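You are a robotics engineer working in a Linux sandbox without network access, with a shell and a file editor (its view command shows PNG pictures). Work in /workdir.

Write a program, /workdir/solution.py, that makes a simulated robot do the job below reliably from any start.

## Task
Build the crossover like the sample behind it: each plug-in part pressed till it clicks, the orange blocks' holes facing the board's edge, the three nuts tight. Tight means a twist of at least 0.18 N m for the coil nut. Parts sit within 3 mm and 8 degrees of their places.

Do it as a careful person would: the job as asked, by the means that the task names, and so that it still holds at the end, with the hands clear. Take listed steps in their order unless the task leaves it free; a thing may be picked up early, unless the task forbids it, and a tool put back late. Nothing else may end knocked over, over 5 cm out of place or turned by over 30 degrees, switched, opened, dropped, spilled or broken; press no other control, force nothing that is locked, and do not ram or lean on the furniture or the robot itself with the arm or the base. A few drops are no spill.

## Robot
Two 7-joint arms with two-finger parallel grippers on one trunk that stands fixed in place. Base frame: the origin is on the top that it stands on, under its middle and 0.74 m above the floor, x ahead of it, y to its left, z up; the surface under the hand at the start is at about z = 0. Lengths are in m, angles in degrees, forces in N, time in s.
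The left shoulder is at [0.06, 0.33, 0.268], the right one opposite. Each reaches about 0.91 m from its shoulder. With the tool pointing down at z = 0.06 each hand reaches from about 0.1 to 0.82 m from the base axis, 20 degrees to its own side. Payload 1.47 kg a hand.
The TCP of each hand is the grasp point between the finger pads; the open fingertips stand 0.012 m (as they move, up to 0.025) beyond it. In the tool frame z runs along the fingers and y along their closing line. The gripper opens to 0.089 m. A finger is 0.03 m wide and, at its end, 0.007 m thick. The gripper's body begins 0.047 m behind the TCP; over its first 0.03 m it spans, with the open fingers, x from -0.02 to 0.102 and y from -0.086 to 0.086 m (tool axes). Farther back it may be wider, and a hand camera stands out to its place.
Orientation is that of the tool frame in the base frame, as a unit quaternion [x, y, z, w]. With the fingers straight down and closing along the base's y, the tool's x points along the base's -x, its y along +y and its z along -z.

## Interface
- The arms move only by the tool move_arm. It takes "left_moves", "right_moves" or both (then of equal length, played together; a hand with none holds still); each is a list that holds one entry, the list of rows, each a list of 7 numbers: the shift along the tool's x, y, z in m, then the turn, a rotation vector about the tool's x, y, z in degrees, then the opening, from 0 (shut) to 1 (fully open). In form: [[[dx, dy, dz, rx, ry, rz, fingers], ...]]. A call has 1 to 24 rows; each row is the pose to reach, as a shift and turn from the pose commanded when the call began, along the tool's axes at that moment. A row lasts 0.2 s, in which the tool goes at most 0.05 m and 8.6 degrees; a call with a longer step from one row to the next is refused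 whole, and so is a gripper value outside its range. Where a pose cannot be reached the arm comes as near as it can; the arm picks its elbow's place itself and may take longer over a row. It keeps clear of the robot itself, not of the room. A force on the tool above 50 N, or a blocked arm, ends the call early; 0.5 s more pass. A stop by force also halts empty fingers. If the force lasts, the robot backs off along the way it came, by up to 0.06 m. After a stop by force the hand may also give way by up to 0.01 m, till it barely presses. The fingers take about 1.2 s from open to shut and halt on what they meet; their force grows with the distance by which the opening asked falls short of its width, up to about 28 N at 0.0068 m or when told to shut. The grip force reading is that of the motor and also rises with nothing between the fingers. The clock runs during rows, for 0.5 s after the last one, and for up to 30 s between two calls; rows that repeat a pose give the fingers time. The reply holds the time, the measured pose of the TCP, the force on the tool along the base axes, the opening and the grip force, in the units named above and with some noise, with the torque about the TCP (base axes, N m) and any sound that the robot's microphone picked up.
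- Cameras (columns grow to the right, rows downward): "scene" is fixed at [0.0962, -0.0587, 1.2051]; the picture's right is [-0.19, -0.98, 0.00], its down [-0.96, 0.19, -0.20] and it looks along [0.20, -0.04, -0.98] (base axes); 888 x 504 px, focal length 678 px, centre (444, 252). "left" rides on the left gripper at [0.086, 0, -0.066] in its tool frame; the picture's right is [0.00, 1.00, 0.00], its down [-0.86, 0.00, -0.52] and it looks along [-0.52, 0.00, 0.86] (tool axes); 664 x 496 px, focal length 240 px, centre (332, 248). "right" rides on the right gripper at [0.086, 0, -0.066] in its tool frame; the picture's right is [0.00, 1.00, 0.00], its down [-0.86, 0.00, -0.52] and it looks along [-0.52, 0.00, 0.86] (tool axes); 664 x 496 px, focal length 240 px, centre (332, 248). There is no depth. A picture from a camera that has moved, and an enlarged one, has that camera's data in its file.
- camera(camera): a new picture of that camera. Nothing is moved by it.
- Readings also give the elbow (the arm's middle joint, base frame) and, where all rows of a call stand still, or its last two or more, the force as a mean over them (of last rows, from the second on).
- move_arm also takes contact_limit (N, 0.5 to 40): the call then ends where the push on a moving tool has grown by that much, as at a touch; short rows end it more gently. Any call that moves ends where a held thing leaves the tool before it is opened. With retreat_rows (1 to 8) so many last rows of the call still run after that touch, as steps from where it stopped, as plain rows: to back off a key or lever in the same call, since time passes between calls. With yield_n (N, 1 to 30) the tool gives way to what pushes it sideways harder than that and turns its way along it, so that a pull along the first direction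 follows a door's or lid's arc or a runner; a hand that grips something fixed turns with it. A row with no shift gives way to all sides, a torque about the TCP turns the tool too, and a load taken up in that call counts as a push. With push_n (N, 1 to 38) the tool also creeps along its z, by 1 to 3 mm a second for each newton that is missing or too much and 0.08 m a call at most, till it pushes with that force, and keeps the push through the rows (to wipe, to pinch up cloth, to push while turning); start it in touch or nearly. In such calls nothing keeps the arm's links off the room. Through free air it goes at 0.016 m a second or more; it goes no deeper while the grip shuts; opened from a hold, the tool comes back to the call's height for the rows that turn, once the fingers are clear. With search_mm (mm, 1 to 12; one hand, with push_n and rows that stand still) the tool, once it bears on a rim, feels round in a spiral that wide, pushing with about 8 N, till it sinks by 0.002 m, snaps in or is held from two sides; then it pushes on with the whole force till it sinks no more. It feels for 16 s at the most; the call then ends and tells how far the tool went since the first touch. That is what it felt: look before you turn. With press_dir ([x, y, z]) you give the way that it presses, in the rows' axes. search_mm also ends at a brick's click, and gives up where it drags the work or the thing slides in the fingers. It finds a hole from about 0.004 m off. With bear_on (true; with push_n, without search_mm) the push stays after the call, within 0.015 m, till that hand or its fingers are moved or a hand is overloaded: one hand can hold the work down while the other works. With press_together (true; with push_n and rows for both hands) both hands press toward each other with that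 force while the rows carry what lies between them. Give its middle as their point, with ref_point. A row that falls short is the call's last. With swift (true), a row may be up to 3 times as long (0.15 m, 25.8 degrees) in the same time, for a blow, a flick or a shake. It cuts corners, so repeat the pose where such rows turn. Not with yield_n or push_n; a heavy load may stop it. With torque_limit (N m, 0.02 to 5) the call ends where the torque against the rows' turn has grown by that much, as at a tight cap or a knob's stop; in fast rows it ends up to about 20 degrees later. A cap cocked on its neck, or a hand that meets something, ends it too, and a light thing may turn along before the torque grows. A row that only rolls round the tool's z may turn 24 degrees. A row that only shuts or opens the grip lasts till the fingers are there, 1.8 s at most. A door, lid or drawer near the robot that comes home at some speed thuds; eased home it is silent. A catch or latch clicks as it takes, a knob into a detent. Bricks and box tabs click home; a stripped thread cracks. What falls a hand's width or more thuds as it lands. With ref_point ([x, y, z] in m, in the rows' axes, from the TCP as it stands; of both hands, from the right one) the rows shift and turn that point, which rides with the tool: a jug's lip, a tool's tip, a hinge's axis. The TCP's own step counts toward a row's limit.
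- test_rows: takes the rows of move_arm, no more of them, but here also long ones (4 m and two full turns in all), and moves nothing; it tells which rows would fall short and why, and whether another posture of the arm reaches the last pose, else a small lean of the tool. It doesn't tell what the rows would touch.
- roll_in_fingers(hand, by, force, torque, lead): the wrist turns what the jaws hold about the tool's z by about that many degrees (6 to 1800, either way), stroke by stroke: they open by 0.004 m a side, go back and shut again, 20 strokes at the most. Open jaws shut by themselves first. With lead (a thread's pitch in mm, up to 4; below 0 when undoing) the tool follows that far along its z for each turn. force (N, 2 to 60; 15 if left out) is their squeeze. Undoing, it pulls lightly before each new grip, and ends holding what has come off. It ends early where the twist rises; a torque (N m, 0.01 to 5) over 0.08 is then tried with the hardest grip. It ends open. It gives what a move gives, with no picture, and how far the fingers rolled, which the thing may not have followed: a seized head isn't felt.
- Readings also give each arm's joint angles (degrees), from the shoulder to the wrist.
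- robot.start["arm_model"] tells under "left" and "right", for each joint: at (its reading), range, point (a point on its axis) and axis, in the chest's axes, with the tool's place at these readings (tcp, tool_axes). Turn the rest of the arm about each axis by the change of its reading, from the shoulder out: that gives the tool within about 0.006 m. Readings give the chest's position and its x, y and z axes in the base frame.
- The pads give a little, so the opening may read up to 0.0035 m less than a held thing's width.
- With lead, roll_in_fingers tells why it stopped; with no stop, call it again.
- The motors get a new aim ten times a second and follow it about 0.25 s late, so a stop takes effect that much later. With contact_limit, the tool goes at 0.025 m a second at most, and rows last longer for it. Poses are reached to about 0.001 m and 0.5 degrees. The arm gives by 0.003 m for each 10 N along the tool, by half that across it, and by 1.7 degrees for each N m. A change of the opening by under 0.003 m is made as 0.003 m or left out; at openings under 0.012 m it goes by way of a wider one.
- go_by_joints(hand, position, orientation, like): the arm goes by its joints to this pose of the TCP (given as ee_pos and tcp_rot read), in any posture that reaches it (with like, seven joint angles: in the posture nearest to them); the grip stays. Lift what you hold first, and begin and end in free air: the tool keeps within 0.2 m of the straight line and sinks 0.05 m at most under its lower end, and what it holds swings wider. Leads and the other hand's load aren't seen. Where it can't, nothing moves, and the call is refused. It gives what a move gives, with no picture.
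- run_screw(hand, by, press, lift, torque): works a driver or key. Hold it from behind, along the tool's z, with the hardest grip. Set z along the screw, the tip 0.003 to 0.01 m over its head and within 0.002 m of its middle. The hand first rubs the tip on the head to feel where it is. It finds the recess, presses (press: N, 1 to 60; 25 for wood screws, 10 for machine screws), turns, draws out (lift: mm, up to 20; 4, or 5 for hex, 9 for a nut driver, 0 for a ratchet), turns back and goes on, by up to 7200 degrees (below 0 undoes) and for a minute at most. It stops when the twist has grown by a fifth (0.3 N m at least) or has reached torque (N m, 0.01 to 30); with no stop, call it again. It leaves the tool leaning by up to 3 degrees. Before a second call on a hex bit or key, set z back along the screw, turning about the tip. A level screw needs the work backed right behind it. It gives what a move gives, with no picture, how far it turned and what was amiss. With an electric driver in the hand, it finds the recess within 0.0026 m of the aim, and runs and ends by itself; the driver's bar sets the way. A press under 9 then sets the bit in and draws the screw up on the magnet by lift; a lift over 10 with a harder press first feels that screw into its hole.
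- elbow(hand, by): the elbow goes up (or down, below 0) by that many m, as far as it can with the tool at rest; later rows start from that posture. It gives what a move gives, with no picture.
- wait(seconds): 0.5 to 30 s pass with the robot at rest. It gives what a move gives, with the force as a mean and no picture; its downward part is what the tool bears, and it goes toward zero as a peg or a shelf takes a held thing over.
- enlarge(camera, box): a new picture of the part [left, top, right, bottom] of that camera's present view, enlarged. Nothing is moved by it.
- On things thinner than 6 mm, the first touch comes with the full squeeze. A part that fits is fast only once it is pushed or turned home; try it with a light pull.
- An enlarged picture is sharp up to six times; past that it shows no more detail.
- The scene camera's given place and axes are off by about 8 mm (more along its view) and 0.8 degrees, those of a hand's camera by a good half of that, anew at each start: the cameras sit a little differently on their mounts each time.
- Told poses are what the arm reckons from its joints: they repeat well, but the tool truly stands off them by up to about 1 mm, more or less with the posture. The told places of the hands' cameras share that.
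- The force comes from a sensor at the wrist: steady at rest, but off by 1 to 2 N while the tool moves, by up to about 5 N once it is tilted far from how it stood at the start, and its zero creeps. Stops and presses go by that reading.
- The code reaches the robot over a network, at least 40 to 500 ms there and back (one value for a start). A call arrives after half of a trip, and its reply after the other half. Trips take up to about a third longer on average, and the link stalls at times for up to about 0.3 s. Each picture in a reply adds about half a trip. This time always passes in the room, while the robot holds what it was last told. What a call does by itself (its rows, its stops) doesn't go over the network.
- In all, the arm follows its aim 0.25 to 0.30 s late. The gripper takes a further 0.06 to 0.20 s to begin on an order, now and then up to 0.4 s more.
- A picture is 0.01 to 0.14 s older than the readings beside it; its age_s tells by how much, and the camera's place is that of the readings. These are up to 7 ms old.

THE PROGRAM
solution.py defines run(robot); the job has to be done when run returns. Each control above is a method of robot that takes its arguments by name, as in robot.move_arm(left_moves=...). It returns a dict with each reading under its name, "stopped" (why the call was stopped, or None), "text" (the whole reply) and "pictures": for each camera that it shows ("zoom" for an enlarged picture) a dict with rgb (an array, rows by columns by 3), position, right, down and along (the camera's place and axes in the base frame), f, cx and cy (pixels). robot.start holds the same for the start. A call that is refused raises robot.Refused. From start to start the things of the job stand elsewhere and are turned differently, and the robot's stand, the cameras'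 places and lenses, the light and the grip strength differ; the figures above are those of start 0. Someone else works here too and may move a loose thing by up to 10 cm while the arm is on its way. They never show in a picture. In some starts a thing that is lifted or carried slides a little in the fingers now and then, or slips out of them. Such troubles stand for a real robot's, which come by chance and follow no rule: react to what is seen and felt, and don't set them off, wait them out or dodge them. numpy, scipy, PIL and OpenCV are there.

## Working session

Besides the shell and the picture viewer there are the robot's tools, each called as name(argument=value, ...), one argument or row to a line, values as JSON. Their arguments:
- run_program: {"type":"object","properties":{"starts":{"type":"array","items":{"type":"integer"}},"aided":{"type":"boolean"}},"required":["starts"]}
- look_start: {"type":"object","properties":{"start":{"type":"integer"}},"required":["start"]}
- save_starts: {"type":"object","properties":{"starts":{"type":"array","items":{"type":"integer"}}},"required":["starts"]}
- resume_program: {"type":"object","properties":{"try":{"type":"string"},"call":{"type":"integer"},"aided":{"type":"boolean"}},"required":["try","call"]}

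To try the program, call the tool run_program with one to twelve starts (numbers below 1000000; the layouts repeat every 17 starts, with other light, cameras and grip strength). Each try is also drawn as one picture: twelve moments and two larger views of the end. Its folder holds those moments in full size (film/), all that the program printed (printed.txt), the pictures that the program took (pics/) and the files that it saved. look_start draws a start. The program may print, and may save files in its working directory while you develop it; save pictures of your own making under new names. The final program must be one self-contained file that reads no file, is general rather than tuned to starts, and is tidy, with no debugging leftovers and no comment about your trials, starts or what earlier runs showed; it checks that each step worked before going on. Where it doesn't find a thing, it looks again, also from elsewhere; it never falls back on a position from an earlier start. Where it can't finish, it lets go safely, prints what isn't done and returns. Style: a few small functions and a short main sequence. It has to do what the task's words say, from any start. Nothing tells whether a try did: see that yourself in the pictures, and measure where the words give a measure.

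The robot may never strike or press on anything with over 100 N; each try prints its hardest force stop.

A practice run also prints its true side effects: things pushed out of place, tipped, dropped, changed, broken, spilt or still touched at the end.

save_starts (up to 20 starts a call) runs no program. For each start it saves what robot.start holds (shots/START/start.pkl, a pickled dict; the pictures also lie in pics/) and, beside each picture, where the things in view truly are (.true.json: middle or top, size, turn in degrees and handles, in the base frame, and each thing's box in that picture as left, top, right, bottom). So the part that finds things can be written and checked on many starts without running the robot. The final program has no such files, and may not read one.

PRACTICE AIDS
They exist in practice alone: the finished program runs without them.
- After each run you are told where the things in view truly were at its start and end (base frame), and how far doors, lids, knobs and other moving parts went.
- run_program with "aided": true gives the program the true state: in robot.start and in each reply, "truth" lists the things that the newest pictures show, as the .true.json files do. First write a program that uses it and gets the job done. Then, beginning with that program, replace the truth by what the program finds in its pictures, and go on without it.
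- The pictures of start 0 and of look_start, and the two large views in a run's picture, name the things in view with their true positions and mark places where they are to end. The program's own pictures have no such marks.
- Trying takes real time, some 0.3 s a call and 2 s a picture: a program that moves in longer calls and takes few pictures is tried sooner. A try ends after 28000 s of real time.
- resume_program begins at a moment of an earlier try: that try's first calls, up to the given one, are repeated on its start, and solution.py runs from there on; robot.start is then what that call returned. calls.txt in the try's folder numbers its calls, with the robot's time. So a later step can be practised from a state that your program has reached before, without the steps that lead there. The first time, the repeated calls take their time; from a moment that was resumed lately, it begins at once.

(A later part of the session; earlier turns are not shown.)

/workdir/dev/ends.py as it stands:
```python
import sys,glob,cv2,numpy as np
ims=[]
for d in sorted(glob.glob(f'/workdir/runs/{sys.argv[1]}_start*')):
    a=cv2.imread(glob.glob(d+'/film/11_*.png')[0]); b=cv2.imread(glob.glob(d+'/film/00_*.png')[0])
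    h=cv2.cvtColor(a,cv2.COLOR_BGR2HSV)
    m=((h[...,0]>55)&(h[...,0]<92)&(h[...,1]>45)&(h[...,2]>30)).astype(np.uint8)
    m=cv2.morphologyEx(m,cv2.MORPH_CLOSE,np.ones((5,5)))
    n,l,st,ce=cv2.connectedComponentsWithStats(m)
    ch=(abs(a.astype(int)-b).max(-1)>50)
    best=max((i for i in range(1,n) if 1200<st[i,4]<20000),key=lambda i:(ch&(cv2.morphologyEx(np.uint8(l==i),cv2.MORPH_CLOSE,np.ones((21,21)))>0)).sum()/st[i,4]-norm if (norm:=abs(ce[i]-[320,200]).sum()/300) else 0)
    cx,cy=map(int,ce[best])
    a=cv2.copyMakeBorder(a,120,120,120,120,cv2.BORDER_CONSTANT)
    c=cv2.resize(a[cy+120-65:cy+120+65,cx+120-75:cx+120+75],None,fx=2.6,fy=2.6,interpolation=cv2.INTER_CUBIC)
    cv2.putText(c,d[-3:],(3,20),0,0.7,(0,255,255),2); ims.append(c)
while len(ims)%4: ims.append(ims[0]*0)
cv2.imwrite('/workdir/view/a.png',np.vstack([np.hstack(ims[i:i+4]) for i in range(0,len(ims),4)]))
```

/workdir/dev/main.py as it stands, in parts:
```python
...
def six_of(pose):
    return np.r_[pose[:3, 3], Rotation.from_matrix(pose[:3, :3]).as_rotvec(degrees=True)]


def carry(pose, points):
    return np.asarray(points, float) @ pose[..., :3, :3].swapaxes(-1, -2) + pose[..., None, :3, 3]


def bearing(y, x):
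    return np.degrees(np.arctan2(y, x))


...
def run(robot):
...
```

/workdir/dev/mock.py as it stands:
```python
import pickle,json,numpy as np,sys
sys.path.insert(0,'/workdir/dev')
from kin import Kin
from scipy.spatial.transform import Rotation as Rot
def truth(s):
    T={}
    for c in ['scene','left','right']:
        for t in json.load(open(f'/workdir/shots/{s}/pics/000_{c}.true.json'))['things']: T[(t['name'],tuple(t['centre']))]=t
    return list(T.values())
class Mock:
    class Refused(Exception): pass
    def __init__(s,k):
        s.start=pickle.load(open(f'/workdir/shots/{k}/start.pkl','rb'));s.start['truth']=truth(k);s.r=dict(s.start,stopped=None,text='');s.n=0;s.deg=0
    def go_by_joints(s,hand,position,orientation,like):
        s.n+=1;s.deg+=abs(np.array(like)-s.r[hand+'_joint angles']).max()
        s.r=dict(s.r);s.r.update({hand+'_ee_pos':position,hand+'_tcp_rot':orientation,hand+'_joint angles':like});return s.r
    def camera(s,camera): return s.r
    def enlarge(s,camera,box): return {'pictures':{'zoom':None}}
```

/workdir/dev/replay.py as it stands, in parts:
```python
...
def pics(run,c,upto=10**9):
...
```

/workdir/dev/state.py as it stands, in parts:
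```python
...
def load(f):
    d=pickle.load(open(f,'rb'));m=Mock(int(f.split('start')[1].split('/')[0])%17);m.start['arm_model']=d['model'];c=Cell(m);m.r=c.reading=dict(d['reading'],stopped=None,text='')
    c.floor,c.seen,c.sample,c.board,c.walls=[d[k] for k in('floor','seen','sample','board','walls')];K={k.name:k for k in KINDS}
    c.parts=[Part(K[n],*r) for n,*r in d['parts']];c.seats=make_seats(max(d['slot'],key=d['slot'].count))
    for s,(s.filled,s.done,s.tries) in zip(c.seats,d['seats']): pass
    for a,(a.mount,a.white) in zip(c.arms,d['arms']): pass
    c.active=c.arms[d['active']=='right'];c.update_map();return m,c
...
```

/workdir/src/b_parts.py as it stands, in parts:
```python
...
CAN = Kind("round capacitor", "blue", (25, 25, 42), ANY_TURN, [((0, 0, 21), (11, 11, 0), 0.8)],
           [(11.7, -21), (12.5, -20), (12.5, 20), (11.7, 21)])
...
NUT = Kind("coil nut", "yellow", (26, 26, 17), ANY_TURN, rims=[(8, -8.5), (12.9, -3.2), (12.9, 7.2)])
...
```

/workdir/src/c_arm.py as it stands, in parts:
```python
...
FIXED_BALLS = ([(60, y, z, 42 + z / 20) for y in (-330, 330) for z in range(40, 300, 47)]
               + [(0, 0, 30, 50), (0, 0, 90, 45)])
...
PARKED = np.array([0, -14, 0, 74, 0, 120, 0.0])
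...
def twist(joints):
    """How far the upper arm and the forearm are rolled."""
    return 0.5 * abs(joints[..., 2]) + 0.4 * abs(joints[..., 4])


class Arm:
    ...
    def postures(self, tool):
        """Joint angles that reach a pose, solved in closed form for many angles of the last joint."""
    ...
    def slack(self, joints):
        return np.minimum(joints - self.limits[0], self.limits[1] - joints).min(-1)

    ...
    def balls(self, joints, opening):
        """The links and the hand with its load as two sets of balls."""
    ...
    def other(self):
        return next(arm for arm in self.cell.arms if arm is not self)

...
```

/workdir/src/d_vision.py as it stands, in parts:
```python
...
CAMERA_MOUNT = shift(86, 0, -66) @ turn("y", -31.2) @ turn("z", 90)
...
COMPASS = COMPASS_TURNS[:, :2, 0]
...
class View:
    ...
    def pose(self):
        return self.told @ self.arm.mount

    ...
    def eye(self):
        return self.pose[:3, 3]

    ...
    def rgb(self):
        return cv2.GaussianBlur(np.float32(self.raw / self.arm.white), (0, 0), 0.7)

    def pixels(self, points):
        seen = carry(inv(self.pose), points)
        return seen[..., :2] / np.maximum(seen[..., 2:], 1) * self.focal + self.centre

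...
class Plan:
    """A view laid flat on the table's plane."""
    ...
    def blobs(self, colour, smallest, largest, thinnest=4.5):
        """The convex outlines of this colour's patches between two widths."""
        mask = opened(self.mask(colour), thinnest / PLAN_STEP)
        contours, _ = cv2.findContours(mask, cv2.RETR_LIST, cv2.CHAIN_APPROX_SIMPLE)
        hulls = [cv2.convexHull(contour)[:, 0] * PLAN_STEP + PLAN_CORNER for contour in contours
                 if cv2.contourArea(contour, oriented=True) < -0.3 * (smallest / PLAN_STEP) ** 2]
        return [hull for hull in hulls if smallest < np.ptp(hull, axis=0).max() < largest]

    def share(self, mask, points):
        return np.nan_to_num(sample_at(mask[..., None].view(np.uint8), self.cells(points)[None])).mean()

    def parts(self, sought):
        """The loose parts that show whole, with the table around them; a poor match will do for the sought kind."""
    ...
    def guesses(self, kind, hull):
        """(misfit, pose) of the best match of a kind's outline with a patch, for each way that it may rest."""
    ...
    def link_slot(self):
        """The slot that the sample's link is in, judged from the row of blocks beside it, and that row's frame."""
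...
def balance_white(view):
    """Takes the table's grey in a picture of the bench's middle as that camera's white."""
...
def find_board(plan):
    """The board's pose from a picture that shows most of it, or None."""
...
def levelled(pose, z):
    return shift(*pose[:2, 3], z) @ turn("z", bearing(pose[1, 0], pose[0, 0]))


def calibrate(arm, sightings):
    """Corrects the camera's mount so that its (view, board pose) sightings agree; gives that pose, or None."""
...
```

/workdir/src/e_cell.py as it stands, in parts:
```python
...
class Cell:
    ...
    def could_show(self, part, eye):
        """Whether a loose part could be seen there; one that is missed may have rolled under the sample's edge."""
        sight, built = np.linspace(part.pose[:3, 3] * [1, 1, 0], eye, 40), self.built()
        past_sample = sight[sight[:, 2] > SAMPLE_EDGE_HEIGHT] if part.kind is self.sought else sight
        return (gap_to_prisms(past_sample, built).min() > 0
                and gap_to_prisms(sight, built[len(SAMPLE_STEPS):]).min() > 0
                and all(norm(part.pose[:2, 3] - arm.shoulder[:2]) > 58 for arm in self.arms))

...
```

View /workdir/view/a.png

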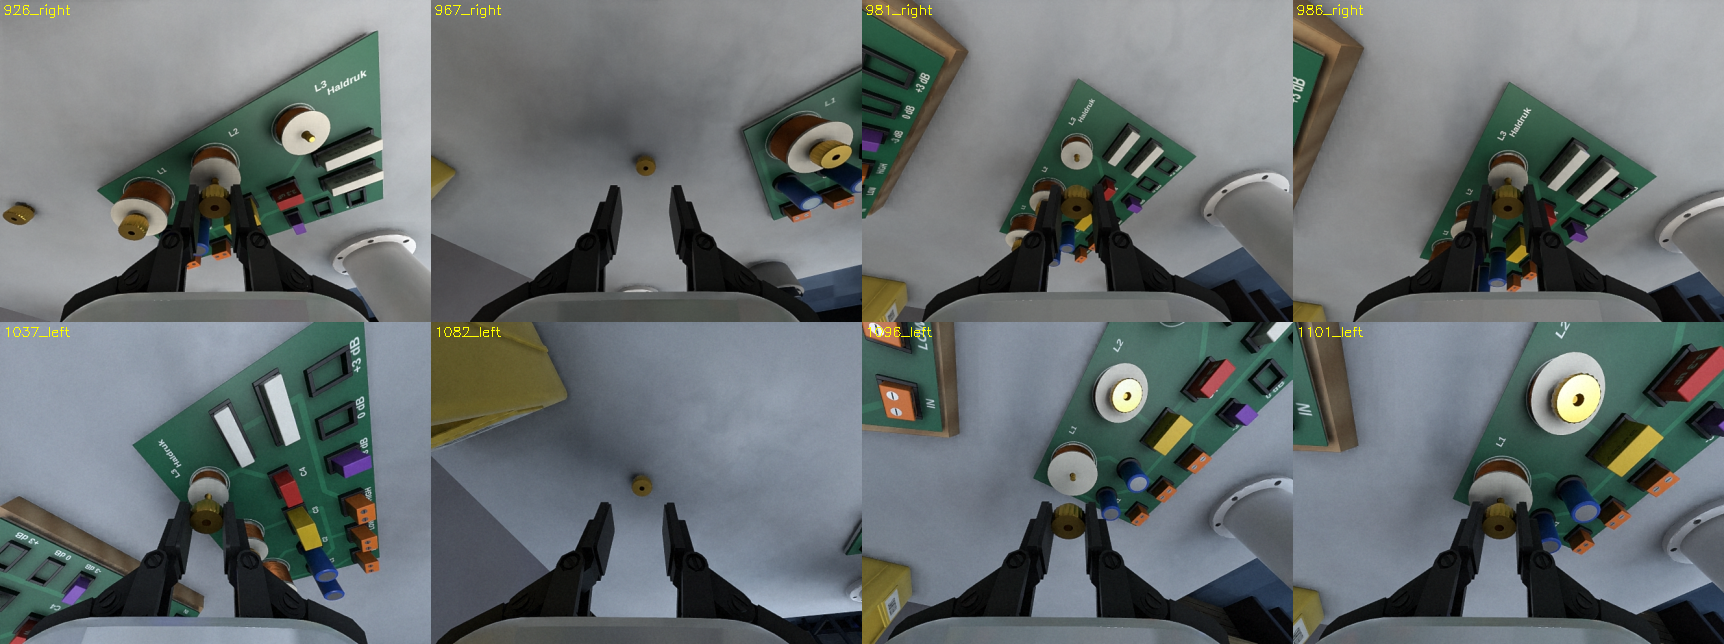

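```bash
cd /workdir
cat dev/replay.py; cat dev/state.py | head -30; ls runs | grep -E "start(10|27|44|61|78|95|112|129)$"; for d in runs/036_start112; do grep -E "TROUBLE|survey|DRAG|SLIP" $d/log.txt | cut -c1-330; done; cat runs/038_start180/pics/$(ls runs/038_start180/pics | grep json | sed -n 30p)
```

```text
from state import *
import json
from PIL import Image
def pics(run,c,upto=10**9):
    for f in sorted(glob.glob(run+'/pics/*.json'),key=lambda f:int(f.split('/')[-1].split('_')[0])):
        n,cam=f.split('/')[-1][:-5].split('_',1)
        if cam not in('left','right') or not 0<int(n)<=upto: continue
        j=json.load(open(f));j['rgb']=np.array(Image.open(f[:-4]+'png').convert('RGB'))
        v=View(c.arms[cam=='right'],j);v.n=int(n)
        tool=v.told@inv(CAMERA_MOUNT);v.balls=np.r_[carry_balls(tool,hand_balls(60)),FIXED_BALLS]
        yield v
import sys,time,pickle,glob;sys.path.insert(0,'/workdir/dev')
from mock import *
exec(open('/workdir/dev/main.py').read());np.set_printoptions(precision=1,suppress=True,linewidth=200)
def load(f):
    d=pickle.load(open(f,'rb'));m=Mock(int(f.split('start')[1].split('/')[0])%17);m.start['arm_model']=d['model'];c=Cell(m);m.r=c.reading=dict(d['reading'],stopped=None,text='')
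    c.floor,c.seen,c.sample,c.board,c.walls=[d[k] for k in('floor','seen','sample','board','walls')];K={k.name:k for k in KINDS}
    c.parts=[Part(K[n],*r) for n,*r in d['parts']];c.seats=make_seats(max(d['slot'],key=d['slot'].count))
    for s,(s.filled,s.done,s.tries) in zip(c.seats,d['seats']): pass
    for a,(a.mount,a.white) in zip(c.arms,d['arms']): pass
    c.active=c.arms[d['active']=='right'];c.update_map();return m,c
def mapimg(c,balls=None,S=2):
    a=np.zeros((*c.seen.shape,3),np.uint8);a[c.seen]=(60,60,120);a[c.floor]=(170,170,170);a[c.clearance==0]//=2;a[c.clearance==0,2]=255
    a[gap_to_prisms(c.grid,c.prisms)==0]=(0,150,0)
    a=cv2.resize(a,None,fx=S,fy=S,interpolation=cv2.INTER_NEAREST)
    for b in [] if balls is None else balls: cv2.circle(a,tuple(np.int32((Plan.cells(b[:2])/COARSE+.5)*S)),int(b[3]/6*S),(255,0,0),1)
    return cv2.flip(cv2.transpose(a),-1)
if __name__=='__main__':
    ims=[]
    for f in sys.argv[1:]:
        m,c=load(f);ims.append(mapimg(c))
    cv2.imwrite('view/a.png',np.vstack(ims))
017_start27
026_start44
027_start27
029_start27
033_start44
036_start112
037_start129
[58 102s 124r] survey 16 coi(319,279) coi(319,356) coi(423,303) lar(189,389) lev(187,-437) med(89,188) pow(382,-284) pow(420,360) red(426,-356) rou(245,-237) rou(574,-264) sma(494,458) ter(165,-159) ter(293,-340) ter(346,-161) yel(125,-27) [42, 42, 42, 42, 42, 42, 42] walls [683.5 657.5 636.9]
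[372 589s 550r] TROUBLE the terminal block slipped out
[373 589s 550r] SLIP move_arm [(array([ 292., -341.,   94.]), 0.0)] stopped in row 3 (left hand): the held thing left the tool; the commanded pose is now the measured one
[505 790s 752r] TROUBLE found no way to bring the round capacitor to its place
[565 872s 828r] TROUBLE the level link does not click
[635 980s 930r] TROUBLE the level link does not click
[684 1050s 994r] TROUBLE the level link slipped out
[685 1050s 994r] SLIP go_by_joints [(array([ 360., -200.,   94.]), 0.0)] stopped (left hand): the held thing left the tool; the commanded pose is now the measured one
[835 1275s 1201r] TROUBLE the level link slipped out
[836 1275s 1201r] SLIP go_by_joints [(array([ 358., -200.,   96.]), 0.0)] stopped (left hand): the held thing left the tool; the commanded pose is now the measured one
[854 1312s 1231r]   DRAGGED [ 575.  -264.6   12.5] [array([ 542.5, -264.6])]
[854 1312s 1231r] TROUBLE found no way to bring the round capacitor to its place
[890 1364s 1283r] TROUBLE the level link does not click
[932 1432s 1337r] TROUBLE the round capacitor slipped out
[933 1432s 1337r] SLIP go_by_joints [(array([ 449., -297.,   95.]), 0.0)] stopped (left hand): the held thing left the tool; the commanded pose is now the measured one
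[1007 1547s 1448r] TROUBLE the level link does not click
[1131 1736s 1602r] TROUBLE the level link slipped out
[1132 1736s 1602r] SLIP go_by_joints [(array([402., -31., 122.]), 0.0)] stopped (left hand): the held thing left the tool; the commanded pose is now the measured one
[1154 1774s 1639r] TROUBLE the level link slipped out
[1155 1774s 1639r] SLIP move_arm [(array([ 487., -286.,   95.]), 0.0)] stopped in row 3 (right hand): the held thing left the tool; the commanded pose is now the measured one
[1220 1867s 1739r] TROUBLE the level link does not click
[1241 1900s 1768r] TROUBLE the coil nut slipped out
[1242 1900s 1768r] SLIP go_by_joints [(array([325., 247., 116.]), 0.0)] stopped (right hand): the held thing left the tool; the commanded pose is now the measured one
{"position": [0.2282, 0.5815, 0.2061], "right": [0.7058, -0.7084, 0.0008], "down": [-0.4913, -0.4888, 0.7209], "along": [-0.5103, -0.5093, -0.693], "f": 239.7, "cx": 332.0, "cy": 248.0, "age_s": 0.03}
```

```bash
cd /workdir; python - <<'E'
import re
for s in (180,171,179):
    L=[l.split() for l in open(f'runs/038_start{s}/calls.txt') if l.strip()]
    code={'camera':'C','enlarge':'z','go_by_joints':'','move_arm':'.','wait':'','roll_in_fingers':'r'}
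    out='';t0=0
    for l in L:
        if float(l[1])>t0+300: t0+=300; out+=f'\n[{l[0]} {t0}] '
        out+=code.get(l[3],'?')
    print(s,out)
E
```

```text
180 ..CCCCCCCCCCCCCCCCCCz.z......Cz.z......Cz.z..z.Cz.C.....CzCz.z......Cz.z...
[179 300] ...Cz.z..z.Cz.C.......Cz.z......Cz.z......Cz.z..z.Cz.C.....Cz.z..z.Cz.C......Cz.z......Cz.z...
[358 600] ...Cz.z......Cz.z..z.Cz.C.....Cz.z..z.Cz.C.....Cz.z......Cz.z..z.Cz.C........CzCz.z......Cz.z......Cz.z..z
[562 900] .Cz.C.......CzCz.z..Cz.z..z.Cz.C....CCCCCCCCCCCz.zCz.z...Cz.C....Cz.z......Cz.z..z.Cz.C..
[747 1200] ..Cz.....CCz.z......Cz.z..z.Cz.C............Cz.z......Cz.z......Cz.z..z.Cz.C........CCCCC
[934 1500] CCCCCCCCCCCCCCCCz.z......Cz.z......Cz.z..z.Cz.C.....Cz.....CCCCCCCCCCC
[1121 1800] CCCCCCCCCCCCCCCz.z......CzCzCzCz.z......CzCz.z..z.Cz.C.....CzCzCzCz.z......C
[1313 2100] z.z......Cz.z......Cz.z..z.Cz.C.....r.r.r.r.r.r.r.r.r.r.r.r.r.r.r.r..Cz.z..
[1424 2400] z.Cz.C....r.r.r.r.r.r.r.r.r.r.r.r.r.r.r..Cz.z..z.Cz.C.....r.r.r.r.r.r.
[1509 2700] r.r.r.r.r.r.r.r.r..
171 ..CCCCCCCCCCCCCCCCCCCCCz.z..z.Cz.C.......Cz.z......Cz.z..z.Cz.C.......Cz.z......Cz
[168 300] .z......Cz.z..z.Cz.C.....Cz.z......Cz.z..z.Cz.C.....Cz.z..z.Cz.C.....Cz.z....Cz.z......Cz.z......Cz
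[357 600] .z..z.Cz.C.......Cz.z......Cz.z...CCCCCz.z......Cz.z......Cz.z..z.Cz.C.....Cz.z......Cz.z
[543 900] ......Cz.z...Cz.C.......Cz.z......Cz.z..z.Cz.C........Cz.z......Cz.z......Cz.z..z.Cz.C.....Cz.z......
[741 1200] Cz.z..z.Cz.C..........Cz.z..z.Cz.C....Cz.z..z.Cz.C......Cz.z...Cz.C......Cz.z......Cz.z...CCCCCz.z..z.Cz.C..
[936 1500] ........Cz.z......Cz.z......Cz.z..z.Cz.C........Cz.z......Cz.z..z.Cz.C.....Cz.z..z.Cz.C.......r.r.r.
[1110 1800] r.r.r.r.r.r.r.r.r.r.r.r..Cz.z..z.Cz.C.....r.r.r.r.r.r.r.r.
[1178 2100] r.r.r.r.r.r.r.r..Cz.z..z.Cz.C....r.r.r.r.r.r.r.r.r.r.r.r.r.r.r..
[1253 2400] 
179 ..CCCCCCCCCCCCCCCCCCCCCz.z......Cz.z......Cz.z..z.Cz.C.....Cz.z...
[143 300] ...Cz.z......Cz.z..z.Cz.C.......Cz.z......Cz.z......Cz.z..z.Cz.C........Cz.z..z.Cz.C.
[295 600] ....Cz.z..z.Cz.C.....Cz.z......Cz.z......Cz.z...Cz.C.....Cz.z......Cz.z......Cz.z..z.Cz.C.
[455 900] ....Cz.z......Cz.z..z.Cz.C.....Cz.z...CCCCCz.z......Cz.z...CCCCCz.z......Cz.
[610 1200] z......Cz.z..z.Cz.C.....Cz.z......Cz.z......Cz.z...CCCCCz.z......Cz.z..z.Cz.C.......
[774 1500] ...Cz.z..z.Cz.C....Cz.z...Cz.C....Cz.z..z.Cz.C....Cz.z......Cz.z...Cz.C..........Cz.z.....
[937 1800] .Cz.z......Cz.z..z.Cz.C........Cz.z......Cz.z......Cz.z..z.Cz.C.......Cz.z..z.Cz.C......r.
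[1089 2100] r.r.r.r.r.r.r.r.r.r.r.r.r.r..Cz.z..z.Cz.C......rr.r.r.r.
[1155 2400] r.r.r.r.r.r.r.r.r.r..Cz.z..z.Cz.C.....r.r.r.r.r.r.r.r.r.
[1221 2700] r.r.r.r.r.r.r..
```

```bash
cd /workdir; cat > /tmp/look180.py <<'E'
import sys;sys.path.insert(0,'/workdir/dev')
from replay import *
import glob
f=sorted(glob.glob('/workdir/runs/036_start112/s0*.pkl'))[3]
m,c=load(f)
for a in c.arms: a.mount=np.eye(4);a.white=None
out=[]
for v in pics('/workdir/runs/038_start180',c):
    if v.arm.white is None: balance_white(v)
    P=np.array([[565,-265,12.5]]);px=v.pixels(P)[0];d=carry(inv(v.pose),P)[0]
    if d[2]>50 and 20<px[0]<644 and 20<px[1]<420 and norm(d)<520:
        plan=Plan(v);ps=[p for p in plan.parts(CAN) if p.kind is CAN and p.pose[0,3]>450]
        c.sought=CAN
        print(v.n,v.arm.name,v.eye.round(),norm(d).round(),[(p.pose[:3,3].round(),c.could_show(p,v.eye)) for p in ps])
        x,y=px.astype(int);a=cv2.copyMakeBorder(v.raw[...,::-1].copy(),70,70,70,70,0)[y:y+140,x:x+140];a=cv2.resize(a,None,fx=1.3,fy=1.3)
        cv2.putText(a,f'{v.n} {len(ps)}',(2,14),0,.5,(0,255,255),1);out.append(a)
while len(out)%8: out.append(out[0]*0)
cv2.imwrite('/workdir/view/a.png',np.vstack([np.hstack(out[i:i+8]) for i in range(0,len(out),8)]))
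E
python /tmp/look180.py
```

```text
23 left [336. 115. 223.] 491.0 []
57 right [338. 116. 224.] 492.0 []
71 right [ 470. -322.  325.] 331.0 [(array([ 572., -267.,   13.]), True)]
74 right [ 356. -108.  365.] 439.0 [(array([ 573., -263.,   13.]), np.False_), (array([600., 128.,  13.]), np.False_)]
78 right [365. -54. 179.] 335.0 []
138 left [ 356. -282.  180.] 269.0 []
168 left [ 277. -303.  176.] 333.0 []
217 left [ 302. -288.  179.] 312.0 [(array([ 573., -269.,   13.]), True)]
267 left [ 410. -109.  178.] 276.0 []
337 left [376.  60. 173.] 409.0 []
449 right [326.   3. 174.] 394.0 []
466 left [ 191. -358.  182.] 421.0 []
553 right [ 462. -357.  151.] 196.0 [(array([ 575., -265.,   13.]), True)]
558 right [ 388. -454.  179.] 307.0 []
707 left [ 324. -326.  287.] 371.0 [(array([ 576., -268.,   13.]), True)]
712 right [ 548. -334.  288.] 285.0 [(array([ 574., -264.,   13.]), True)]
808 right [ 463. -355.  151.] 194.0 [(array([ 576., -265.,   13.]), True)]
827 right [ 535. -347.  288.] 289.0 [(array([ 563., -264.,   13.]), True)]
918 left [ 267. -157.  180.] 359.0 []
973 right [ 343. -337.  288.] 361.0 [(array([ 560., -264.,   13.]), True)]
989 right [ 548. -409.  208.] 243.0 [(array([ 564., -262.,   13.]), True)]
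1007 right [333.  22. 257.] 442.0 []
1012 right [ 434. -330.  257.] 285.0 [(array([ 563., -268.,   13.]), True)]
1057 left [ 263. -235.  180.] 347.0 []
1073 left [ 262. -235.  180.] 347.0 []
1098 left [ 314. -294.  180.] 303.0 [(array([ 564., -269.,   13.]), True)]
1127 right [ 451. -357.  152.] 202.0 [(array([ 565., -265.,   13.]), True)]
1150 right [ 588. -322.  288.] 282.0 [(array([ 552., -267.,   13.]), True)]
1153 right [ 561. -335.  288.] 285.0 [(array([ 552., -267.,   13.]), True)]
1156 right [ 353. -308.  288.] 350.0 [(array([ 549., -266.,   13.]), True)]
1160 right [ 411. -361.  256.] 304.0 [(array([ 552., -270.,   13.]), True)]
1163 right [274. -22. 207.] 426.0 []
1166 right [419.  63. 288.] 452.0 []
1223 left [351. -23. 309.] 439.0 [(array([ 552., -273.,   13.]), np.False_)]
1235 left [245. -83. 287.] 459.0 [(array([ 550., -272.,   13.]), True)]
1239 right [ 470. -337.  184.] 208.0 [(array([ 553., -268.,   13.]), True)]
1267 right [366. -93. 183.] 313.0 []
1273 right [ 353. -301.  183.] 275.0 []
1278 right [ 256. -189.  184.] 362.0 []
1305 right [389. -99. 193.] 301.0 []
1320 right [318.  54. 174.] 435.0 []
1397 left [ 301. -386.  183.] 337.0 []
1423 left [ 254. -279.  178.] 352.0 []
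1437 left [ 198. -126.  201.] 435.0 []
```

View /workdir/view/a.png

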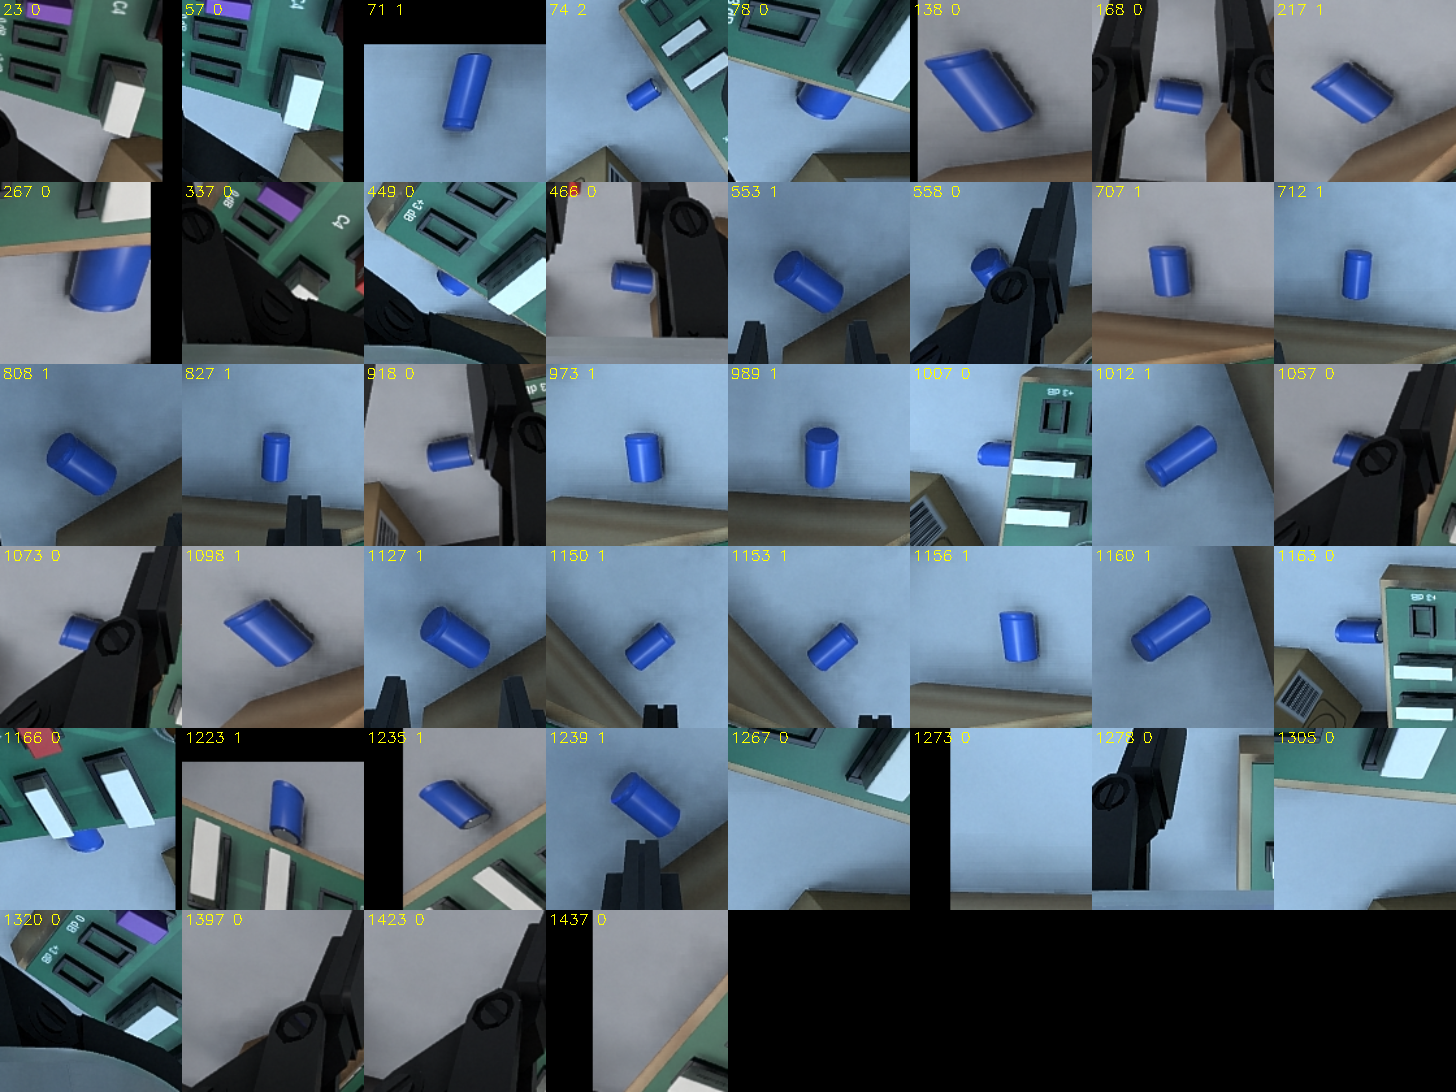

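```bash
cd /workdir; cat > /tmp/look180.py <<'E'
import sys;sys.path.insert(0,'/workdir/dev')
from replay import *
import glob
f=sorted(glob.glob('/workdir/runs/036_start112/s0*.pkl'))[3]
m,c=load(f)
for a in c.arms: a.mount=np.eye(4);a.white=None
out=[]
for v in pics('/workdir/runs/038_start180',c):
    if v.arm.white is None: balance_white(v)
    if 640<v.n<1400:
        plan=Plan(v);ps=[p for p in plan.parts(None) if p.kind is not NUT and c.could_show(p,v.eye)]
        print(v.n,v.arm.name[0],v.eye.round().astype(int),' '.join(f"{p.kind.name[:3]}({p.pose[0,3]:.0f},{p.pose[1,3]:.0f})" for p in ps))
E
python /tmp/look180.py
```

```text
653 l [569 383 181] sma(496,459)
668 l [211  26 168] med(94,189)
673 l [209  28 143] 
680 l [366 -17 287] 
685 r [ 87 134 288] med(91,187)
689 r [284 100 208] med(92,191)
692 r [415 328 288] lar(193,388)
698 l [ 325 -267  207] lev(186,-436)
703 l [269 538 255] lar(188,391)
707 l [ 324 -326  287] rou(576,-268) lev(187,-436)
712 r [ 548 -334  288] rou(574,-264)
717 l [643 272 288] 
720 l [278 470 287] lar(188,390) med(89,191)
723 l [ 53  50 151] med(93,187)
740 l [103 181 212] med(91,186)
752 l [267 -91 129] 
757 l [268 -90 109] 
764 l [306 475 154] lar(189,392)
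781 l [227 -20 186] lar(142,41)
795 l [ 346 -108  165] 
800 l [ 346 -107  151] 
808 r [ 463 -355  151] rou(576,-265)
827 r [ 535 -347  288] rou(563,-264)
830 r [ 326 -400  144] lev(184,-435)
864 r [ 458 -165  182] lev(359,-198)
878 r [362 170 174] 
883 r [360 173 123] 
900 r [ 458 -163  182] lev(359,-198)
918 l [ 267 -157  180] lev(358,-202)
942 r [ 458 -165  182] lev(359,-199)
956 r [359 173 175] 
961 r [360 171 120] 
973 r [ 343 -337  288] rou(560,-264) lev(360,-198)
976 r [ 424 -105  288] lev(361,-196)
979 r [ 208 -491  288] lev(360,-200)
982 r [274 -78 208] lev(357,-197)
989 r [ 548 -409  208] rou(564,-262) lev(358,-192)
999 r [ 154 -417  288] 
1007 r [333  22 257] lev(364,-195)
1012 r [ 434 -330  257] rou(563,-268)
1015 r [ 460 -487  207] 
1019 r [176 131 257] 
1022 r [386 320 289] 
1025 r [610 264 288] 
1032 l [228 582 206] 
1035 l [266  89 206] 
1038 l [604 442 287] 
1041 l [405 446 286] 
1045 l [295 484 206] 
1048 l [278  36 308] lev(360,-200)
1051 l [303 -21 309] lev(359,-201)
1054 l [309 133 308] lev(359,-200)
1057 l [ 263 -235  180] lev(362,-201)
1073 l [ 262 -235  180] lev(361,-203)
1098 l [ 314 -294  180] rou(564,-269) lev(363,-203)
1113 l [382  -1 173] 
1118 l [380   2 122] 
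1127 r [ 451 -357  152] rou(565,-265)
1150 r [ 588 -322  288] rou(552,-267)
1153 r [ 561 -335  288] rou(552,-267)
1156 r [ 353 -308  288] rou(549,-266)
1160 r [ 411 -361  256] rou(552,-270)
1163 r [274 -22 207] 
1166 r [419  63 288] 
1169 r [ 254 -489  288] 
1172 r [112 117 288] 
1176 l [246 -86 255] 
1179 l [241 330 287] 
1183 r [ 153 -413  288] 
1187 l [605 252 287] 
1192 r [307 213 257] 
1197 l [265 498 286] 
1200 l [332 494 255] 
1203 l [238 505 206] 
1207 l [352 519 206] 
1212 l [625 402 287] 
1217 l [242 578 256] 
1220 l [318  52 309] 
1223 l [351 -23 309] 
1226 l [286 149 308] 
1229 l [247 196 286] 
1232 l [424 173 287] 
1235 l [245 -83 287] rou(550,-272)
1239 r [ 470 -337  184] rou(553,-268)
1262 r [ 464 -207  184] rou(359,-197)
1267 r [366 -93 183] rou(359,-198)
1273 r [ 353 -301  183] rou(359,-197)
1278 r [ 256 -189  184] rou(359,-198)
1300 r [ 464 -207  193] rou(360,-200)
1305 r [389 -99 193] 
1320 r [318  54 174] 
1325 r [318  53 121] 
1333 r [213 285 179] 
1338 r [346 383 178] 
1343 r [413 238 178] 
1349 r [279 185 179] 
1379 r [ 443 -184  184] 
1397 l [ 301 -386  183] 
```

```bash
cd /workdir; cat > /tmp/look180.py <<'E'
import sys;sys.path.insert(0,'/workdir/dev')
from replay import *
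import glob
f=sorted(glob.glob('/workdir/runs/036_start112/s0*.pkl'))[3]
m,c=load(f);print('sample112',c.sample[:2,3],bearing(c.sample[1,0],c.sample[0,0]))
for a in c.arms: a.mount=np.eye(4);a.white=None
V=list(pics('/workdir/runs/038_start180',c))
def real_balls(v):
    a=v.arm;q=a.postures(v.told@inv(CAMERA_MOUNT));q=q[q[:,5]>8];q=q[(twist(q)+3*np.maximum(30-a.slack(q),0)).argmin()]
    v.balls=np.vstack([*a.balls(q,89 if v.n<100 else 20),*a.other.balls(PARKED,60),FIXED_BALLS]);return q
S={'left':[],'right':[]};sights=[]
for v in V:
    if v.n>76: break
    real_balls(v)
    if v.arm.white is None: balance_white(v);print(v.arm.name,v.arm.white)
    plan=Plan(v);b=find_board(plan);s=plan.link_slot()
    if s: sights.append(s[1]);print(v.n,'sample',s[1][:2,3],bearing(s[1][1,0],s[1][0,0]).round(1))
    if b is not None and len(S[v.arm.name])<5:
        S[v.arm.name].append((v,b))
        if len(S[v.arm.name])==5: print(v.n,calibrate(v.arm,S[v.arm.name][1:])[:2,3],six_of(v.arm.mount))
c.sample=levelled(np.median(sights[:7],0),0);c.sought=CAN
for v in V:
    if v.n in (71,217,553,707,712,808,827,973,989,1012,1098,1127,1150,1153,1156,1160,1235,1239):
        q=real_balls(v);plan=Plan(v)
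        info=[]
        for h in plan.blobs('blue',12,130):
            if norm(h.mean(0)-[565,-265])<50:
                ring=h[(h@COMPASS.T).argmax(0)]+6*COMPASS
                info.append((round(plan.share(plan.grey,ring),2),round(plan.share(plan.seen,ring),2),round(min(g[0] for g in plan.guesses(CAN,h)),2)))
        print(v.n,v.arm.name,np.array(info).tolist(),[(p.pose[:2,3].round(),bool(c.could_show(p,v.eye))) for p in plan.parts(CAN) if p.kind is CAN and p.pose[0,3]>450])
E
python /tmp/look180.py
```

```text
sample112 [488.4 -45.7] -95.27899013851236
left [143.4 147.9 154.5]
7 sample [489.  -44.2] -96.1
11 sample [478.1 -52.3] -92.6
15 sample [490.1 -57. ] -97.2
23 sample [488.8 -46.7] -95.6
23 [308.9  35.6] [ 2.7 -0.1 -0.7 -0.2 -0.1 -0.1]
26 sample [491.  -49.1] -95.3
37 sample [487.8 -46.3] -96.0
right [82.6 93.7 94.2]
42 sample [487.3 -43.1] -95.5
46 sample [478.6 -45.5] -91.9
57 sample [488.2 -45.6] -94.7
57 [308.8  36.5] [ 0.7 -0.5 -4.7 -0.1 -0.1 -0. ]
61 sample [489.9 -41.8] -95.0
74 sample [490.8 -41.8] -94.9
71 right [[0.0, 0.8700000047683716, 0.31]] []
217 left [[1.0, 1.0, 0.72]] [(array([ 574., -267.]), True)]
553 right [[0.0, 0.8799999952316284, 0.55]] []
707 left [[1.0, 1.0, 0.51]] [(array([ 575., -267.]), True)]
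712 right [[0.0, 1.0, 0.45]] []
808 right [[0.10000000149011612, 1.0, 0.46]] []
827 right [[0.0, 0.8999999761581421, 0.54]] []
973 right [[0.0, 1.0, 0.33]] []
989 right [[0.0, 1.0, 0.63]] []
1012 right [[0.0, 1.0, 0.32]] []
1098 left [[1.0, 1.0, 0.49]] [(array([ 564., -267.]), True)]
1127 right [[0.0, 0.8799999952316284, 0.44]] []
1150 right [[0.0, 1.0, 0.56]] []
1153 right [[0.0, 1.0, 0.67]] []
1156 right [[0.0, 1.0, 0.65]] []
1160 right [[0.0, 1.0, 0.38]] []
1235 left [[1.0, 1.0, 1.38]] [(array([ 551., -272.]), True)]
1239 right [[0.0, 1.0, 18.8], [0.0, 0.8799999952316284, 0.46]] []
```

```bash
cd /workdir; cat > dev/whites.py <<'E'
import sys;sys.path.insert(0,'/workdir/dev')
from replay import *
from multiprocessing import Pool
from itertools import islice
cv2.setNumThreads(1)
def real_balls(v,w=89):
    a=v.arm;q=a.postures(v.told@inv(CAMERA_MOUNT));q=q[q[:,5]>8]
    if len(q):
        q=q[(twist(q)+3*np.maximum(30-a.slack(q),0)).argmin()]
        v.balls=np.vstack([*a.balls(q,w),*a.other.balls(PARKED,60),FIXED_BALLS])
def one(run):
    m,c=load(sorted(glob.glob('/workdir/runs/036_start112/s0*.pkl'))[3])
    for a in c.arms: a.mount=np.eye(4);a.white=None
    V=list(pics(run,c,400));out=[]
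    for a in c.arms:
        W=[v for v in V if v.arm is a]
        if len(W)<8: continue
        for v in W[:25]: real_balls(v)
        balance_white(W[0]);first=a.white.copy()
        # reference: mode of the chroma of table-level pixels in later pictures
        ref=[]
        for v in W[5:25]:
            p=Plan(v);px=p.rgb[p.seen&(p.rgb.max(-1)>0.4)][::7]
            ch=np.log(px[:,[0,2]]/px[:,1:2]+1e-3);H,e,_=np.histogram2d(*ch.T,bins=np.arange(-.6,.6,.01));H=cv2.GaussianBlur(H,(0,0),2)
            i,j=np.unravel_index(H.argmax(),H.shape);near=norm(ch-[e[i],e[j]],axis=1)<.05
            ref.append([e[i]+.005,e[j]+.005,np.median(px[near,1])])
        out.append(f"{a.name[0]} {first.round()} off {np.median(ref,0).round(2).tolist()} sd {np.std(ref,0)[:2].max():.2f}")
    return run[-12:]+' '+' | '.join(out)
if __name__=='__main__':
    runs=[r for n in sys.argv[1:] for r in sorted(glob.glob(f'/workdir/runs/{n}_start*'))]
    for s in Pool(4).imap(one,runs): print(s,flush=True)
E
nproc; timeout 570 python dev/whites.py 038 036 033
```

```text
2
038_start170 l [147. 150. 153.] off [0.01, 0.01, 1.07] sd 0.01 | r [123. 128. 131.] off [0.01, 0.01, 1.13] sd 0.00
038_start171 l [ 95. 105. 116.] off [0.01, 0.01, 1.07] sd 0.01 | r [109. 119. 132.] off [0.01, -0.0, 1.14] sd 0.00
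038_start172 l [150. 151. 150.] off [0.01, 0.01, 0.96] sd 0.01 | r [125. 127. 128.] off [0.01, 0.01, 1.15] sd 0.00
038_start173 l [111. 120. 131.] off [0.01, 0.02, 0.91] sd 0.01 | r [114. 121. 132.] off [0.01, -0.0, 1.1] sd 0.00
038_start174 l [ 91.  98. 107.] off [0.01, -0.0, 1.06] sd 0.01 | r [127. 123. 127.] off [0.01, -0.0, 1.05] sd 0.00
038_start175 l [144. 154. 167.] off [-0.01, 0.01, 0.93] sd 0.13 | r [130. 140. 147.] off [-0.0, 0.01, 0.96] sd 0.00
038_start176 l [136. 145. 156.] off [0.01, 0.01, 1.02] sd 0.01 | r [139. 143. 151.] off [0.01, 0.01, 1.13] sd 0.00
038_start177 l [117. 120. 131.] off [-0.0, 0.01, 0.99] sd 0.00 | r [118. 124. 137.] off [-0.0, 0.01, 1.03] sd 0.00
038_start178 l [139. 149. 159.] off [0.01, 0.01, 1.09] sd 0.01 | r [117. 130. 141.] off [0.01, 0.01, 1.05] sd 0.00
038_start179 l [127. 131. 138.] off [0.01, 0.01, 1.08] sd 0.00 | r [149. 155. 164.] off [0.01, 0.01, 1.01] sd 0.00
038_start180 l [143. 148. 154.] off [-0.0, 0.01, 1.06] sd 0.01 | r [83. 94. 94.] off [-0.09, 0.17, 1.76] sd 0.00
038_start181 l [113. 125. 135.] off [0.01, -0.0, 1.03] sd 0.12 | r [113. 124. 135.] off [0.01, -0.0, 1.13] sd 0.12
036_start104 l [106. 106. 109.] off [0.01, 0.01, 1.07] sd 0.01 | r [133. 133. 139.] off [0.01, -0.0, 1.11] sd 0.00
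036_start105 l [120. 120. 124.] off [-0.0, 0.01, 0.91] sd 0.01 | r [107. 111. 113.] off [0.01, 0.01, 1.11] sd 0.00
036_start106 l [123. 129. 129.] off [0.01, 0.01, 0.96] sd 0.00 | r [120. 127. 132.] off [0.01, 0.01, 1.1] sd 0.00
036_start107 l [141. 141. 145.] off [-0.0, 0.01, 0.85] sd 0.12 | r [139. 143. 145.] off [-0.0, 0.01, 0.9] sd 0.00
036_start108 l [120. 121. 129.] off [0.01, 0.01, 1.02] sd 0.00 | r [131. 135. 145.] off [0.01, -0.0, 1.09] sd 0.00
036_start109 l [124. 130. 136.] off [-0.0, 0.01, 0.98] sd 0.00 | r [ 96. 105. 111.] off [0.01, 0.01, 1.22] sd 0.00
036_start110 l [127. 127. 133.] off [0.01, 0.01, 1.03] sd 0.00 | r [123. 123. 127.] off [0.01, 0.01, 1.02] sd 0.00
036_start111 l [122. 128. 137.] off [0.01, 0.01, 0.91] sd 0.00 | r [136. 141. 152.] off [0.01, 0.01, 1.05] sd 0.00
036_start112 l [122. 127. 138.] off [-0.0, -0.0, 1.04] sd 0.01 | r [118. 119. 125.] off [0.01, -0.0, 1.09] sd 0.00
036_start113 l [144. 153. 162.] off [0.01, 0.01, 0.91] sd 0.16 | r [157. 158. 165.] off [0.01, -0.0, 1.21] sd 0.11
036_start115 l [108. 116. 122.] off [0.01, 0.01, 1.04] sd 0.00 | r [ 99. 104. 108.] off [0.01, -0.0, 1.12] sd 0.10
036_start118 l [102. 108. 118.] off [0.01, 0.01, 1.09] sd 0.00 | r [131. 120. 119.] off [0.01, -0.0, 0.97] sd 0.00
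/033_start44 l [179. 179. 188.] off [-0.0, 0.01, 0.83] sd 0.01 | r [156. 152. 158.] off [-0.0, 0.01, 1.11] sd 0.00
/033_start51 l [135. 146. 159.] off [0.01, 0.01, 1.08] sd 0.01 | r [110. 115. 121.] off [0.01, -0.0, 1.17] sd 0.00
/033_start52 l [102. 106. 113.] off [0.01, 0.01, 1.09] sd 0.01 | r [137. 143. 153.] off [-0.0, 0.01, 1.15] sd 0.00
/033_start66 l [118. 127. 138.] off [-0.0, 0.01, 0.81] sd 0.00 | r [127. 133. 137.] off [0.01, 0.01, 0.98] sd 0.00
/033_start68 l [ 95. 101. 105.] off [0.01, 0.01, 1.06] sd 0.01 | r [123. 123. 122.] off [0.01, -0.0, 1.11] sd 0.00
/033_start80 l [103. 107. 107.] off [-0.0, 0.02, 0.87] sd 0.01 | r [108. 114. 119.] off [0.01, 0.01, 1.14] sd 0.00
/033_start81 l [131. 137. 148.] off [0.01, 0.01, 1.05] sd 0.01 | r [116. 119. 126.] off [0.01, -0.0, 1.21] sd 0.11
/033_start82 l [109. 115. 127.] off [0.01, -0.0, 1.18] sd 0.00 | r [125. 132. 145.] off [0.01, 0.01, 1.02] sd 0.00
/033_start83 l [120. 127. 144.] off [-0.0, 0.01, 0.9] sd 0.01 | r [120. 130. 152.] off [0.01, -0.0, 0.97] sd 0.01
/033_start84 l [137. 134. 129.] off [-0.0, 0.02, 0.96] sd 0.00 | r [120. 120. 121.] off [-0.0, 0.01, 1.11] sd 0.00
/033_start97 l [107. 114. 124.] off [-0.0, 0.01, 1.03] sd 0.00 | r [113. 120. 130.] off [-0.0, 0.01, 1.08] sd 0.01
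/033_start99 l [135. 141. 149.] off [0.01, 0.01, 1.17] sd 0.01 | r [149. 154. 164.] off [0.01, 0.01, 1.11] sd 0.00
```

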